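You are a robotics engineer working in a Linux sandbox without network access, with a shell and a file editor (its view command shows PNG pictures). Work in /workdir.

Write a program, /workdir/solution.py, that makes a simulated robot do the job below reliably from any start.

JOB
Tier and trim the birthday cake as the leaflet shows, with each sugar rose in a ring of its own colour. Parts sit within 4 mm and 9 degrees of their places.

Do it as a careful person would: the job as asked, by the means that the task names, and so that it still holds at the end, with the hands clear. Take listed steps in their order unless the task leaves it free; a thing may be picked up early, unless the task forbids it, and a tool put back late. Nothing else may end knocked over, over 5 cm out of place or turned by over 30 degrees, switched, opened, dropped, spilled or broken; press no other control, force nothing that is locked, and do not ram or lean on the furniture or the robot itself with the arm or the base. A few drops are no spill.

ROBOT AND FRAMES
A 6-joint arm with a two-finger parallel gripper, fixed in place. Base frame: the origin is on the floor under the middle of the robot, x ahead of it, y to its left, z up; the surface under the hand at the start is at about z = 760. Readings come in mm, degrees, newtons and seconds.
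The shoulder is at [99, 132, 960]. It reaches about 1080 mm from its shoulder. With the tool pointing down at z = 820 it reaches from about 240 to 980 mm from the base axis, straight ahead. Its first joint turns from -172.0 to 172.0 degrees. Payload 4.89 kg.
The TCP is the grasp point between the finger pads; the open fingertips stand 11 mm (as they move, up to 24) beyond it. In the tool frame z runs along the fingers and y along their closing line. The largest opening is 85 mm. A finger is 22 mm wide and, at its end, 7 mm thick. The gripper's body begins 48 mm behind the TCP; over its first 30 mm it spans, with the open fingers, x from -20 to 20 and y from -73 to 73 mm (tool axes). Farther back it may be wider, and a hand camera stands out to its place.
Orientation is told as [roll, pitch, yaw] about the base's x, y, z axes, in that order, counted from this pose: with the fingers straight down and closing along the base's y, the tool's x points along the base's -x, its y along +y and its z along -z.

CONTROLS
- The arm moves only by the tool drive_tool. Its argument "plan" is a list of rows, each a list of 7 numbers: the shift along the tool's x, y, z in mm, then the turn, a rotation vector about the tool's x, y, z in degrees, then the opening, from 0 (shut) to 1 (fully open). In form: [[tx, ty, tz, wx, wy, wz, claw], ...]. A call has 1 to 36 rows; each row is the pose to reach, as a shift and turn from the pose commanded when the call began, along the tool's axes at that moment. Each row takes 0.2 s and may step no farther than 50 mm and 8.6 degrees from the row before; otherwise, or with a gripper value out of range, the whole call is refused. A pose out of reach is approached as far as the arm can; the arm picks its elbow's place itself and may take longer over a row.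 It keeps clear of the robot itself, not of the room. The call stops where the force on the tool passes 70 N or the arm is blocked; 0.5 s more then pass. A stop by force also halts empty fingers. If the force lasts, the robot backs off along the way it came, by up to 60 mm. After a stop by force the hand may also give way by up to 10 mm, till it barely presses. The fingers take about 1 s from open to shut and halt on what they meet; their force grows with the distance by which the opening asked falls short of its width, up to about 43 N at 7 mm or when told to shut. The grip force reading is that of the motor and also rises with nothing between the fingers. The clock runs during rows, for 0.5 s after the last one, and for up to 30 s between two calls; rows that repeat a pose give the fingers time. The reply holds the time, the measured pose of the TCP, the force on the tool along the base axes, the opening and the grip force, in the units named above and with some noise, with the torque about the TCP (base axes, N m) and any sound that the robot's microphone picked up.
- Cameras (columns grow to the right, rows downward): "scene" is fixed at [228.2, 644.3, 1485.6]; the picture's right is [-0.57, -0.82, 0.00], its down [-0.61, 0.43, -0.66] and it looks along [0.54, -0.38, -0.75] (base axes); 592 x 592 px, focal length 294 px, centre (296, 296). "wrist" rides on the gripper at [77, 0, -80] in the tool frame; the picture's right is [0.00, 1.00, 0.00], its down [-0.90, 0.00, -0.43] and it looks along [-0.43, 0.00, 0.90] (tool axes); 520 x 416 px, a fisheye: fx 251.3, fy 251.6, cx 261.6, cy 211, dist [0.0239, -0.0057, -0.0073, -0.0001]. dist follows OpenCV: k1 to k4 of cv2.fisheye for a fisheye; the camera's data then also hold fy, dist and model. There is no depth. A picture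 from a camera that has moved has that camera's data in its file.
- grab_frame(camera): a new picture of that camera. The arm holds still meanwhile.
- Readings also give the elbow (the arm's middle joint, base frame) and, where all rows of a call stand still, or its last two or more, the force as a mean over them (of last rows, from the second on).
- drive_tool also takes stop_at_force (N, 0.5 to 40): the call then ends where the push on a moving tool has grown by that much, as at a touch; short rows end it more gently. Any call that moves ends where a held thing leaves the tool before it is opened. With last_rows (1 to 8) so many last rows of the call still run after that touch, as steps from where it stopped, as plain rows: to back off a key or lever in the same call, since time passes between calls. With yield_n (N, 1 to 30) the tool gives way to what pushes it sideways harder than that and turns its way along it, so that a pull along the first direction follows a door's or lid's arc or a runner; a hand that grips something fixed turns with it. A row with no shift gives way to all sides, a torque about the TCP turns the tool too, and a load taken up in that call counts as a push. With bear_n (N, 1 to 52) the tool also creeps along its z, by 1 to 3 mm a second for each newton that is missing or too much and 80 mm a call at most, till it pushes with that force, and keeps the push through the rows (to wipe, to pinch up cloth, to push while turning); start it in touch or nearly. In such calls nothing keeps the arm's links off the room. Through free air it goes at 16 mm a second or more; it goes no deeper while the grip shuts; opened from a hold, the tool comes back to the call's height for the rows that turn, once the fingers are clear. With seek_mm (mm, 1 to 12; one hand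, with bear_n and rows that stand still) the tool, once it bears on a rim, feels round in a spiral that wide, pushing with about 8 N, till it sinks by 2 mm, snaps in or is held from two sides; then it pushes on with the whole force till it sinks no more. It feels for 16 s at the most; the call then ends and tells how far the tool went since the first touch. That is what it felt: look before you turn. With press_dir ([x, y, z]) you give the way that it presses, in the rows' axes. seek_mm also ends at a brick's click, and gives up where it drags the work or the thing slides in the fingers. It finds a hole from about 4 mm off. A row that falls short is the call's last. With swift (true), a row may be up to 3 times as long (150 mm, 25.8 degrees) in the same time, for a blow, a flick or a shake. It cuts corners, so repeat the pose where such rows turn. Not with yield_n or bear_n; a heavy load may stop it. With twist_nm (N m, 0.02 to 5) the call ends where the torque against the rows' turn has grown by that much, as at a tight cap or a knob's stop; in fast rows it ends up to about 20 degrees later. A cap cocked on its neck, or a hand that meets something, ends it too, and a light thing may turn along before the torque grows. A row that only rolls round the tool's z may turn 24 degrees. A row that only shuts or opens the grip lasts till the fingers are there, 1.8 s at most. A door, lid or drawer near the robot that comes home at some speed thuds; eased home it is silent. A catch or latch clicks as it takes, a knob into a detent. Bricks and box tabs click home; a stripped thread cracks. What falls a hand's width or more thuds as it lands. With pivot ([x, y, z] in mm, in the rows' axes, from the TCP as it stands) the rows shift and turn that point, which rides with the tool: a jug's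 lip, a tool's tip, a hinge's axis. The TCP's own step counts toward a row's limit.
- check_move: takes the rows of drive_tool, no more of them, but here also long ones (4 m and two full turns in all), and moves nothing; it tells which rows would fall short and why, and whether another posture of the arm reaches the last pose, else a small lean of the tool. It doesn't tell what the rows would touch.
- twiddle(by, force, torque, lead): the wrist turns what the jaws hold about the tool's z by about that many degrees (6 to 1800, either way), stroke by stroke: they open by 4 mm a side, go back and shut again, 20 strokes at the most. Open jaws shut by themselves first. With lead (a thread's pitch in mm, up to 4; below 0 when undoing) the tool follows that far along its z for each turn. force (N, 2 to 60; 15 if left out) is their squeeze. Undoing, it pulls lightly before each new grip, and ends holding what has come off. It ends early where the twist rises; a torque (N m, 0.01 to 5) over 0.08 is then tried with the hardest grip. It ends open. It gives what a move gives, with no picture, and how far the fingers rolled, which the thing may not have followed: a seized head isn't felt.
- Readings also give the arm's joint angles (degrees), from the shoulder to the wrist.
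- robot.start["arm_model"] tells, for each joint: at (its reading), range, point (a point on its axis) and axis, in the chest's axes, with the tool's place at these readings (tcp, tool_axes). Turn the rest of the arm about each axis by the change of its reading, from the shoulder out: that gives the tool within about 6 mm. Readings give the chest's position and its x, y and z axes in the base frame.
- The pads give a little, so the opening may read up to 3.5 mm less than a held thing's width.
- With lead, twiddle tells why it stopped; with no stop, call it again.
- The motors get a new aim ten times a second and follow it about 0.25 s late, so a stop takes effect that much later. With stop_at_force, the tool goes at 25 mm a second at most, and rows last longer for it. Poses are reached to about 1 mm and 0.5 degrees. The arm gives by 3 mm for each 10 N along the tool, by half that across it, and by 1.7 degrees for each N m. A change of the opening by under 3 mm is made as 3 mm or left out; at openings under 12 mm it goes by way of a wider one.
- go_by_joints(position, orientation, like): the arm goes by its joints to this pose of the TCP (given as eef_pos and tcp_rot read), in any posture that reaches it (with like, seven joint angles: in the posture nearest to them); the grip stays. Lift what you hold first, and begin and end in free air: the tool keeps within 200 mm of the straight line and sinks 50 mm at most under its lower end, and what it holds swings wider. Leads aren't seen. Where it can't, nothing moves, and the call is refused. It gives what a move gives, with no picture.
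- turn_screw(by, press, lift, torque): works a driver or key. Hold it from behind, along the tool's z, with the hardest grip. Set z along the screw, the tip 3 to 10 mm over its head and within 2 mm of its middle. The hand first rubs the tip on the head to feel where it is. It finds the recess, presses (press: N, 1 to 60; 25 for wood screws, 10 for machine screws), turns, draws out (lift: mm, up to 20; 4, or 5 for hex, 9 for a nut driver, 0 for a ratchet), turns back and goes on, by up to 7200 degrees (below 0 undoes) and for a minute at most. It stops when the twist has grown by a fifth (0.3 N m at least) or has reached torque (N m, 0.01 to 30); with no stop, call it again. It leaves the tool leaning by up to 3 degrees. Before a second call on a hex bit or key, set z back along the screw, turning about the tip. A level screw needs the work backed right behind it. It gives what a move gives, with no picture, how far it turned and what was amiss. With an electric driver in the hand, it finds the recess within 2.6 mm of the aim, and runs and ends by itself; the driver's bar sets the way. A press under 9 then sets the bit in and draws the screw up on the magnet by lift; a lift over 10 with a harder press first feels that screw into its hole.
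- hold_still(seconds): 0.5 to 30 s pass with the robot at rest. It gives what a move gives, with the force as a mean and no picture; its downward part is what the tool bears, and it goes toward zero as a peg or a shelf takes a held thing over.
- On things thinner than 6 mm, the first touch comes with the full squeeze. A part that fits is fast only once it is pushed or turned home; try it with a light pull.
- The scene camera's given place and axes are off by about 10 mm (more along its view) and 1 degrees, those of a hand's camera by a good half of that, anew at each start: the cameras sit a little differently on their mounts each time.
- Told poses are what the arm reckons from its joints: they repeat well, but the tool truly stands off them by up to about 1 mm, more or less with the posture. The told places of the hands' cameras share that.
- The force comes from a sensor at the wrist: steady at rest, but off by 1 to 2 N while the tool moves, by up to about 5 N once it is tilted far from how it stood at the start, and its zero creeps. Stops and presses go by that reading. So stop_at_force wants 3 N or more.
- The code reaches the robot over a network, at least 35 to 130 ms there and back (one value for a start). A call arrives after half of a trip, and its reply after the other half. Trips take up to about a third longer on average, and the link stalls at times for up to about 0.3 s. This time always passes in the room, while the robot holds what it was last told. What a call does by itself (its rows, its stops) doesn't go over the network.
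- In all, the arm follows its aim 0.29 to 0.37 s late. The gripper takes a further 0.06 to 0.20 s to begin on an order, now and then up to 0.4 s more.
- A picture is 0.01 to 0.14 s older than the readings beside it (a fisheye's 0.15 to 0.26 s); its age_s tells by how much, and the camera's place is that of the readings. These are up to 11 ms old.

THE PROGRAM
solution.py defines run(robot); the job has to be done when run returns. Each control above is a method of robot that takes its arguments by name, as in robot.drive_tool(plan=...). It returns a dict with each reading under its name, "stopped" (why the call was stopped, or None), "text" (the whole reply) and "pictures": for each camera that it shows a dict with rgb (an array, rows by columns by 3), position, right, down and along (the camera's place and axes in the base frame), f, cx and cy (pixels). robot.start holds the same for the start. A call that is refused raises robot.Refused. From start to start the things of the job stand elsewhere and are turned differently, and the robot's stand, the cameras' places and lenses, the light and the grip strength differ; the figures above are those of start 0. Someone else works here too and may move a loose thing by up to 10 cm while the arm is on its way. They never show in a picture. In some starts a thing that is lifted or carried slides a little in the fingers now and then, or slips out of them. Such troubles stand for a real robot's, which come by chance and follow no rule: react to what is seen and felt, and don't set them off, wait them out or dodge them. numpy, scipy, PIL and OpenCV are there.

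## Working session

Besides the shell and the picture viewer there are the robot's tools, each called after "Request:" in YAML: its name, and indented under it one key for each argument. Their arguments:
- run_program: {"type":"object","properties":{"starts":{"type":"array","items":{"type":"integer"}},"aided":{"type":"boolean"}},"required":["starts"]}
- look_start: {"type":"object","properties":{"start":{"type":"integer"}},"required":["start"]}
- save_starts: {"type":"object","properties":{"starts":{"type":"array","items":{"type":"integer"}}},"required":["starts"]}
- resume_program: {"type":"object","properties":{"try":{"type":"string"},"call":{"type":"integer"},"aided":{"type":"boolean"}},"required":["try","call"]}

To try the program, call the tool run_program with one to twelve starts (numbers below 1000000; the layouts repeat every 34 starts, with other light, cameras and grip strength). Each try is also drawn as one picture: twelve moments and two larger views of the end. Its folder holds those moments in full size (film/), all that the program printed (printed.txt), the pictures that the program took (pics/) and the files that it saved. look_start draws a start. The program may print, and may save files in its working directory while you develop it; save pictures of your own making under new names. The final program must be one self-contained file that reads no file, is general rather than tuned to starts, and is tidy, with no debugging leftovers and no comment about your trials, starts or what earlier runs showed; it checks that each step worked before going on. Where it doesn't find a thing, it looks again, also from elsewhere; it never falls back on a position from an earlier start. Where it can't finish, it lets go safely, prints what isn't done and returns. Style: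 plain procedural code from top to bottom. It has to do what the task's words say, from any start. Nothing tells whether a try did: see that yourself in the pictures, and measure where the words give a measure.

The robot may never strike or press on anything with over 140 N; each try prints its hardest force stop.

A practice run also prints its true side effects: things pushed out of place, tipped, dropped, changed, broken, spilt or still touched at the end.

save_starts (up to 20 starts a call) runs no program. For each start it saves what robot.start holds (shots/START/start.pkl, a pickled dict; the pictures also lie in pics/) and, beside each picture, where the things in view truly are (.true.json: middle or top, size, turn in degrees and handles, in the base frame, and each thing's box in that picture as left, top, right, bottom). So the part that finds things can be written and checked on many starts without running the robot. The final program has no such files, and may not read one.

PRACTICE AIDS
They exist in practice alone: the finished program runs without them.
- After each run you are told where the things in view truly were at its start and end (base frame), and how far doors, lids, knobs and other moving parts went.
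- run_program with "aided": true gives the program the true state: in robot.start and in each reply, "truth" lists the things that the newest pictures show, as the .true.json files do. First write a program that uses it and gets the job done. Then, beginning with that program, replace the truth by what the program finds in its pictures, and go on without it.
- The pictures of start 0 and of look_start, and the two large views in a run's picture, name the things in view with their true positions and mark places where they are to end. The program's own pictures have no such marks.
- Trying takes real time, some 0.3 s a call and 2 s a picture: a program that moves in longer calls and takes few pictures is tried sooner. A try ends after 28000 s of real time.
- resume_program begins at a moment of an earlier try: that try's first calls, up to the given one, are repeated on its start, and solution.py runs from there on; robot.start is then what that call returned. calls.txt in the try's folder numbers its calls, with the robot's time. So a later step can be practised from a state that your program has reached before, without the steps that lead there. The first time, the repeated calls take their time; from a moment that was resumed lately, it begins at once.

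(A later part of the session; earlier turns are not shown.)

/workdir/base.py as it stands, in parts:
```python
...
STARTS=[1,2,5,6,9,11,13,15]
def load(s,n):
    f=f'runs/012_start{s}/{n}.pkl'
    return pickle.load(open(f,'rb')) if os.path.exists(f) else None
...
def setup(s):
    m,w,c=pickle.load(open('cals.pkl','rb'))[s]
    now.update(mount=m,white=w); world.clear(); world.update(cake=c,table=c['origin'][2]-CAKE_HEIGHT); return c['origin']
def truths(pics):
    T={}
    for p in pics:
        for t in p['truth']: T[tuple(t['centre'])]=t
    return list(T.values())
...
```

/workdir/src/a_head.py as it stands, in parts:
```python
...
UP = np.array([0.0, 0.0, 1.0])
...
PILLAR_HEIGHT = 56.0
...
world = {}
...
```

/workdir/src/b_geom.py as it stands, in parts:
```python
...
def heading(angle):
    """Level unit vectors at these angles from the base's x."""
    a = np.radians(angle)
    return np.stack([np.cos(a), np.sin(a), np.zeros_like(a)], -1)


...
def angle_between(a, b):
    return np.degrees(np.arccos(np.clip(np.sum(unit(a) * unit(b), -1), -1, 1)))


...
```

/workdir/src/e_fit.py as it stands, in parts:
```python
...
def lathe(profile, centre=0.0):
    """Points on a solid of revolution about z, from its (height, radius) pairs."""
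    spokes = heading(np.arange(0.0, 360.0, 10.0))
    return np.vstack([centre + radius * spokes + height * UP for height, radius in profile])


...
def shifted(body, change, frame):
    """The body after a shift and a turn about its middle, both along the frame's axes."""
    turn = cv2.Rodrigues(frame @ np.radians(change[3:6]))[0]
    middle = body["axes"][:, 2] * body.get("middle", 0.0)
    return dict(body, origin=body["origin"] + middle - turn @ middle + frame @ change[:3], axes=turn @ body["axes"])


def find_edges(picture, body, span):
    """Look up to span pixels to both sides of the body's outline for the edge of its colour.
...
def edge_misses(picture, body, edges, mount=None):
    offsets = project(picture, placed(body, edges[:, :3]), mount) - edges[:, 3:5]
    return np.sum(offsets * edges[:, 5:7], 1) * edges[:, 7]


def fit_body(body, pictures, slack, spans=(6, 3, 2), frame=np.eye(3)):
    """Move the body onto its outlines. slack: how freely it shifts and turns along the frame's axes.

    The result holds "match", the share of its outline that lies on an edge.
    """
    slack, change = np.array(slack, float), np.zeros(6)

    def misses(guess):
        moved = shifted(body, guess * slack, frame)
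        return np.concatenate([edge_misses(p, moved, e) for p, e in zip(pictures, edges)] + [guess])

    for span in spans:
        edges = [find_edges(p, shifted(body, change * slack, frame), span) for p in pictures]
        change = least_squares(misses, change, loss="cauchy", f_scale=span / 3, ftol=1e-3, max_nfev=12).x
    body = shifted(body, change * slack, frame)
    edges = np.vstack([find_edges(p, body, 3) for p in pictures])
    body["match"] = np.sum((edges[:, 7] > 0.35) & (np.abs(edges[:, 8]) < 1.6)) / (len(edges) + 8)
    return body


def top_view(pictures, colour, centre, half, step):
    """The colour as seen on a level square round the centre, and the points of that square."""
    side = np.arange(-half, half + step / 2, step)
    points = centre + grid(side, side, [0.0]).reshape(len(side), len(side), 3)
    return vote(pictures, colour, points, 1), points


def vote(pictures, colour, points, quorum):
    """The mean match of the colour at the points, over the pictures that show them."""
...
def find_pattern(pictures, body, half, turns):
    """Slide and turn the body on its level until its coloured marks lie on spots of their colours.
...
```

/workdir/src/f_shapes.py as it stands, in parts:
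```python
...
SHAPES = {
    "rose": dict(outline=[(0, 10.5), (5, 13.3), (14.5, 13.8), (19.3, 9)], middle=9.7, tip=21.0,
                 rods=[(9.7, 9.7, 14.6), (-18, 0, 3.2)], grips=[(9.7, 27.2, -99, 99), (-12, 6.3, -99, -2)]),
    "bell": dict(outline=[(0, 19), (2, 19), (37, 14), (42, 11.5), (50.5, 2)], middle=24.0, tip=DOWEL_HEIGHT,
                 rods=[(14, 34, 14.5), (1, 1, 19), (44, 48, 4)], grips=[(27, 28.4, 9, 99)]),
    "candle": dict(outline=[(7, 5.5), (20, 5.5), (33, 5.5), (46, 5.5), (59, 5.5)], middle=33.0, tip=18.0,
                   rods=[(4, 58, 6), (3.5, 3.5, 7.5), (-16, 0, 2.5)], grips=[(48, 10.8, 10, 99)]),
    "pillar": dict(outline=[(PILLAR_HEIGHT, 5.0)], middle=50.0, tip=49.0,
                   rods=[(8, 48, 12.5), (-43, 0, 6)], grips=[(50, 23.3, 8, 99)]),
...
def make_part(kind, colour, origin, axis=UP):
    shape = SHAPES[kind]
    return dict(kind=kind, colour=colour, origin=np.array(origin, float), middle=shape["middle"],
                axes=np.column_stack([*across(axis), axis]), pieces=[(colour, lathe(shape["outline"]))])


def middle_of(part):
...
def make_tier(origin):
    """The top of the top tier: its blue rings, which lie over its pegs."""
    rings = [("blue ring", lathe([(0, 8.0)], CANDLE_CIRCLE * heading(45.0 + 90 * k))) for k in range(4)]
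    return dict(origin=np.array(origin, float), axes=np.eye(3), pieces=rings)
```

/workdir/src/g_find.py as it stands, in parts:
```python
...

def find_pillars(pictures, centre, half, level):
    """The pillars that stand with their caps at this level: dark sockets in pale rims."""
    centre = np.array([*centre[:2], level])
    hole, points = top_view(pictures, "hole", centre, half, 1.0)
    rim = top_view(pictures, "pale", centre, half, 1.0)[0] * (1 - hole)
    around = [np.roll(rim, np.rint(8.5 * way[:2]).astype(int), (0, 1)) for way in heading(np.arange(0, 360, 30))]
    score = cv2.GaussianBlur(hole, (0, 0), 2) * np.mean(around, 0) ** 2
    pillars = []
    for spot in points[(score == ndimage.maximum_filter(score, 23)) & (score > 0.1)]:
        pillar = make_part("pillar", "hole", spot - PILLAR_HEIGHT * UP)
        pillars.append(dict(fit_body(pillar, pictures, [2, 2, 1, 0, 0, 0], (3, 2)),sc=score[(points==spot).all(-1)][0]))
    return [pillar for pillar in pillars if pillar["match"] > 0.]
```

View /workdir/v/a.png

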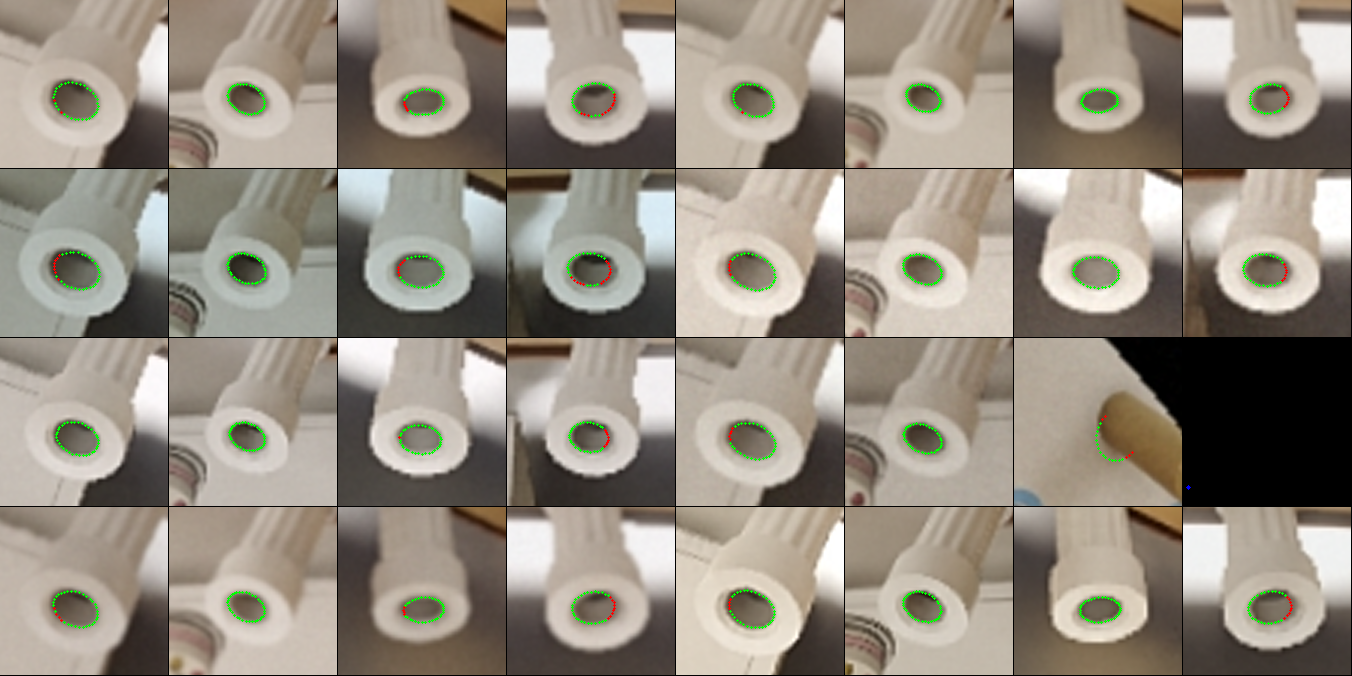

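```bash
cd /workdir && python - <<'E'
s=open('/workdir/src/e_fit.py').read()
i=s.index('def fit_body'); j=s.index('def top_view')
s=s[:i]+'''def solve(misses, guess, tolerance):
    """Least squares in which misses beyond the tolerance count little and the unknowns stay near zero."""
    for _ in range(5):
        miss, nudges = misses(guess), 0.01 * np.eye(len(guess))
        slopes = np.column_stack([misses(guess + nudge) - miss for nudge in nudges]) / 0.01
        weighted = slopes.T / (1 + (miss / tolerance) ** 2)
        guess = guess - np.linalg.solve(weighted @ slopes + np.eye(len(guess)), weighted @ miss + guess)
    return guess


def outline_match(pictures, body):
    """The share of the body's outline, as far as it is in view, that lies on an edge."""
    edges = np.vstack([find_edges(picture, body, 3) for picture in pictures])
    return np.sum((edges[:, 7] > 0.35) & (np.abs(edges[:, 8]) < 1.6)) / (len(edges) + 8)


def fit_body(body, pictures, slack, spans=(6, 3, 2), frame=np.eye(3)):
    """Move the body onto its outlines. slack: how freely it shifts and turns along the frame's axes."""
    slack, change = np.array(slack, float), np.zeros(6)

    def misses(guess):
        moved = shifted(body, guess * slack, frame)
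        return np.concatenate([edge_misses(picture, moved, found) for picture, found in zip(pictures, edges)])

    for span in spans:
        edges = [find_edges(picture, shifted(body, change * slack, frame), span) for picture in pictures]
        change = solve(misses, change, span / 3)
    body = shifted(body, change * slack, frame)
    return dict(body, match=outline_match(pictures, body))


'''+s[j:]
s=s.replace('''def top_view(pictures, colour, centre, half, step):''','''def top_view(pictures, colour, centre, half, step, quorum=1):''').replace("vote(pictures, colour, points, 1), points","vote(pictures, colour, points, quorum), points")
open('/workdir/src/e_fit.py','w').write(s)
s=open('/workdir/src/f_shapes.py').read()
s=s.replace("outline=[(PILLAR_HEIGHT, 5.0)]","outline=[(45, 12), (55.5, 12)]")
s=s.replace('''    shape = SHAPES[kind]
''','''    shape = SHAPES[kind]
    pieces = [(colour, lathe(shape["outline"]))]
    if kind == "pillar":
        pieces.append(("hole", lathe([(PILLAR_HEIGHT - 1.4, 5.2)])))
''').replace('pieces=[(colour, lathe(shape["outline"]))])','pieces=pieces)')
open('/workdir/src/f_shapes.py','w').write(s)
s=open('/workdir/src/g_find.py').read()
i=s.index('def find_pillars')
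s=s[:i]+'''def find_pillars(pictures, centre, half, base):
    """The pillars that stand with their collars at this height: dark sockets in pale rims."""
    centre = np.array([*centre[:2], base + PILLAR_HEIGHT - 1])
    hole, points = top_view(pictures, "hole", centre, half, 1.0, 2)
    rim = top_view(pictures, "pale", centre, half, 1.0, 2)[0] * (1 - hole)
    around = [np.roll(rim, np.rint(8.5 * way[:2]).astype(int), (0, 1)) for way in heading(np.arange(0, 360, 30))]
    score = cv2.GaussianBlur(hole, (0, 0), 2) * np.mean(around, 0) ** 2
    spots = points[(score == ndimage.maximum_filter(score, 23)) & (score > 0.5)]
    pillars = [dict(fit_body(make_part("pillar", "pale", [*spot[:2], base]), pictures, [2, 2, 0.3, 0, 0, 0], (3, 2)),sc=score[(points==spot).all(-1)][0])
               for spot in spots]
    return [pillar for pillar in pillars if pillar["match"] > 0.]
'''
open('/workdir/src/g_find.py','w').write(s)
E
cat > x8.py <<'E'
exec(open('base.py').read())
ims=[]
for s in STARTS:
    C=setup(s); pics=[p for p in [load(s,n) for n in ('p0','p1','k2')] if p]
    P=find_pillars(pics,C+[100,290,0],160,world['table']+56); T=np.array([t['centre'] for t in truths(pics) if 'pillar' in t['name']])
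    print(s,*['%.2f/%.2f%s'%(q['sc'],q['match'],(q['origin']-T[np.linalg.norm(T-q['origin'],axis=1).argmin()])[:2]) for q in P][:6])
    pics=[p for p in [load(s,n) for n in ['t0','p0','k2','k0','over','k1']] if p]
    t=[t for t in truths([load(s,'over')]) if 'top' in t['name']][0]; o=[]
    for CANDLE_CIRCLE in (39,39.3,39.6,40):
        b=find_pattern(pics,make_tier([*(C+[-60,310,0])[:2],world['table']+70]),200,range(-45,45,5))
        b=fit_body(b,pics,[5,5,3,2,2,5]); e=np.vstack([find_edges(p,b,2) for p in pics]); b1=fit_body(b,pics[:1],[5,5,5,2,2,5])
        o.append('%.2f z%.1f/%.1f t%.1f'%(np.mean(abs(e[:,8])[e[:,7]>.4]),b['origin'][2]-world['table'],b1['origin'][2]-world['table'],angle_between(b['axes'][:,2],UP)))
    print('    ',o,'%.2f'%np.mean(e[:,8][e[:,7]>.4]))
E
python x8.py
```

```text
1 0.88/0.66[ 0.8 -0.1] 0.58/0.47[ 0.3 -0.3] 0.59/0.40[ 1.3 -0.6] 0.65/0.45[ 0.1 -0.6] 0.54/0.46[138.3 -61.1]
     ['0.65 z69.0/78.5 t2.9', '0.59 z68.8/77.1 t2.6', '0.54 z68.7/75.6 t2.3', '0.48 z68.5/73.7 t1.8'] 0.16
2 0.74/0.55[-0.6  0.6] 0.68/0.48[-0.2  0.3] 0.62/0.67[0.6 0.3] 0.94/0.74[0.2 0.4]
     ['0.57 z70.1/75.6 t3.0', '0.51 z70.0/74.7 t2.6', '0.44 z69.9/73.7 t2.3', '0.37 z69.7/72.3 t1.7'] 0.11
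5 0.90/0.67[-0.8  0.2] 0.67/0.48[-0.1 -0.1] 0.64/0.51[-0.6 -0.6] 0.64/0.60[-1.4 -0.7] 0.52/0.46[136.9 -60.3]
     ['0.68 z69.4/78.9 t2.5', '0.62 z69.3/77.5 t2.2', '0.57 z69.2/76.0 t1.9', '0.51 z69.0/74.1 t1.5'] 0.16
6 0.79/0.59[ 0.9 -0.7] 0.69/0.48[ 0.7 -1.2] 0.67/0.41[ 0.4 -1.4] 0.65/0.49[ 0.7 -1.2] 0.51/0.43[137.7 -61.2]
     ['0.62 z68.1/77.7 t3.2', '0.56 z68.0/76.2 t3.0', '0.50 z67.8/74.8 t2.9', '0.44 z67.7/72.9 t2.7'] 0.16
9 0.86/0.65[-0.1  0.4] 0.64/0.55[-0.  0.] 0.70/0.55[-0.7 -0.2] 0.79/0.61[-0.1 -0.2] 0.55/0.48[137.6 -60.5]
     ['0.67 z69.4/79.3 t2.6', '0.60 z69.4/77.7 t2.3', '0.54 z69.3/76.1 t2.0', '0.47 z69.2/74.0 t1.5'] 0.19
11 0.81/0.52[ 0.1 -1.2] 0.69/0.48[ 0.3 -1.7] 0.62/0.42[ 0.9 -2.1] 0.64/0.47[ 1.2 -1.8]
     ['0.53 z70.3/78.7 t3.1', '0.49 z70.1/77.3 t2.7', '0.45 z69.9/75.8 t2.3', '0.41 z69.6/73.9 t1.8'] 0.20
13 0.72/0.45[-0.2 -0.6] 0.66/0.44[-0.3 -0.8] 0.63/0.41[-0.1 -0.7] 0.88/0.63[0.8 0.1]
     ['0.65 z68.3/78.9 t2.3', '0.58 z68.2/77.4 t2.0', '0.51 z68.1/75.9 t1.7', '0.43 z68.1/74.0 t1.3'] 0.12
15 0.83/0.55[-0.   0.3] 0.84/0.56[-0.  0.] 0.76/0.46[ 0.8 -0.2] 0.71/0.49[ 0.4 -0.2]
     ['0.55 z70.0/78.7 t3.2', '0.51 z69.7/77.3 t2.8', '0.47 z69.5/75.9 t2.4', '0.43 z69.1/74.0 t1.9'] 0.20
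```

```bash
cd /workdir && sed -i 's/(39,39.3,39.6,40)/(40.5,41,41.3,41.6)/; s/.p0.,.p1.,.k2.) /"p0","p1") /; s/(.p0.,.p1.,.k2.)\]/("p0","p1")]/' x8.py && python x8.py
```

```text
1 0.98/0.61[ 0.9 -0.1] 0.81/0.70[ 0.8 -0.5] 0.83/0.75[ 1.3 -0.5] 0.97/0.73[ 0.5 -0.4]
     ['0.42 z68.3/71.4 t1.2', '0.40 z68.1/69.1 t0.5', '0.40 z67.9/67.9 t0.1', '0.41 z67.8/66.7 t0.3'] 0.22
2 0.96/0.62[-0.8  0.7] 0.87/0.75[-0.3  0.3] 0.87/0.81[0.6 0.3] 0.94/0.74[0.2 0.4]
     ['0.30 z69.4/70.7 t1.0', '0.28 z69.1/69.3 t0.4', '0.29 z68.9/68.4 t0.2', '0.31 z68.6/67.5 t0.5'] 0.18
5 0.99/0.60[-0.8  0.2] 0.86/0.70[ 0.2 -0.1] 0.88/0.81[-0.5 -0.5] 0.97/0.84[-1.1 -0.4] 0.50/0.56[136.9 -60.4]
     ['0.46 z68.8/71.7 t0.9', '0.43 z68.5/69.5 t0.2', '0.43 z68.3/68.3 t0.3', '0.45 z68.1/66.9 t0.7'] 0.23
6 0.98/0.60[ 1.1 -0.7] 0.91/0.81[ 0.9 -1.2] 0.91/0.75[ 0.5 -1.4] 0.96/0.73[ 1.  -1.1] 0.54/0.27[135.4 -50.1] 0.64/0.56[138.5 -61.5]
     ['0.39 z67.5/70.6 t2.6', '0.37 z67.2/68.3 t2.6', '0.38 z67.0/67.0 t2.6', '0.40 z66.8/65.7 t2.6'] 0.24
9 0.97/0.62[-0.   0.4] 0.80/0.78[0.1 0. ] 0.93/0.82[-0.6 -0.2] 0.97/0.72[-0.  -0.1] 0.53/0.58[137.5 -60.5]
     ['0.41 z69.1/71.4 t1.0', '0.40 z68.9/69.0 t0.6', '0.40 z68.8/67.5 t0.3', '0.43 z68.7/66.1 t0.4'] 0.26
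11 0.97/0.62[-0.6 -1.1] 0.88/0.77[-0.  -1.8] 0.92/0.79[ 1.  -2.1] 0.95/0.75[ 1.2 -1.8] 0.55/0.32[132.2 -52. ] 0.65/0.57[135.4 -62.9]
     ['0.39 z69.3/71.5 t1.1', '0.39 z69.0/69.3 t0.4', '0.41 z68.8/68.0 t0.2', '0.44 z68.6/66.7 t0.5'] 0.25
13 0.97/0.60[-0.7 -0.3] 0.97/0.82[-0.3 -0.8] 0.93/0.73[-0.1 -0.7] 0.95/0.71[0.8 0.1]
     ['0.37 z68.0/71.6 t0.7', '0.34 z67.8/69.2 t0.3', '0.35 z67.8/67.8 t0.3', '0.37 z67.7/66.4 t0.6'] 0.18
15 0.98/0.60[-0.8  0.5] 0.93/0.74[-0.5  0. ] 0.85/0.77[ 0.8 -0.2] 0.94/0.72[ 0.4 -0.1]
     ['0.40 z68.8/71.7 t1.2', '0.40 z68.5/69.5 t0.7', '0.42 z68.2/68.2 t0.5', '0.45 z68.0/67.0 t0.6'] 0.27
```

```bash
cd /workdir && grep -n "stop_at_force" runs/00[89]*/solution.py runs/01[01]*/solution.py | cut -c1-260 | sort -u -t: -k3 | head -12; sed -n '/^def run/,$p' runs/011_start0/solution.py | cut -c1-220 | head -60; grep -n -A8 "^def go\|^def mv\|^def move" lib0.py | cut -c1-200 | head -30
```

```text
runs/008_start0/solution.py:39:        r=move([p[0],p[1],z],R,v=2,hold=2,stop_at_force=f)
def run(robot):
    init(robot); T=rot([0,0,-6.3+45]); V=rot([0,0,0])
    move([556,632,1000],T,30/85); fine([556,632,890],T); move([556,632,857],T,v=10,hold=1); move(g=12/85,hold=6); move([556,632,890],T,v=5,hold=3); snap('ht'); move([556,632,1020],T,v=20)
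    h=hole(0,0)+[.5,.5,0]; T=rot([0,0,-.8]); move([h[0],h[1],1020],T,v=20); fine([h[0],h[1],1002],T); snap('it'); snap('its','scene')
    down(h,T,998,982,f=6,step=3); snap('it2'); move(g=45/85,hold=4); move([h[0],h[1],1080],T); truth('top',h)
    for k,(src,a) in enumerate([([763,128],45)]):
        log('--- candle'); 
        move([*src,1100],V,30/85); fine([*src,890],V); move([*src,848],V,v=10,hold=1); move(g=0,hold=4); move([*src,890],V,v=5,hold=3); move([*src,1100],V)
        h=hole(40,a)+[.5,.5,0]; move([h[0],h[1],1100],V); fine([h[0],h[1],1046],V); snap('ic%d'%k); down(h,V,1042,1018,step=6); move(g=30/85,hold=4); move([h[0],h[1],1100],V); truth('candle',h)
    move([500,339,1100],rot([0,-20,0]),1,hold=2); move([600,339,950],rot([0,-50,20]),1,hold=2) if 0 else None; snap('end')
10:def move(p=None,R=None,g=None,v=40,w=8,hold=0,**kw):
11-    p=S['p'] if p is None else np.array(p,float); R=S['R'] if R is None else R; g=S['g'] if g is None else g
12-    d=S['R'].T@(p-S['p']); rv=Rot.from_matrix(S['R'].T@R).as_rotvec(degrees=True)
13-    n=int(max(1,np.ceil(np.linalg.norm(d)/v),np.ceil(np.linalg.norm(rv)/w)))
14-    if n+hold>36:
15-        move((p+S['p'])/2,S['R']@Rot.from_rotvec(rv/2,degrees=True).as_matrix(),g,v,w,0,**kw)
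16-        return move(p,R,g,v,w,hold,**kw)
17-    rows=[[*(d*k/n),*(rv*k/n),g] for k in list(range(1,n+1))+[n]*hold]
18-    r=S['robot'].drive_tool(plan=[[float(a) for a in x] for x in rows],**kw)
```

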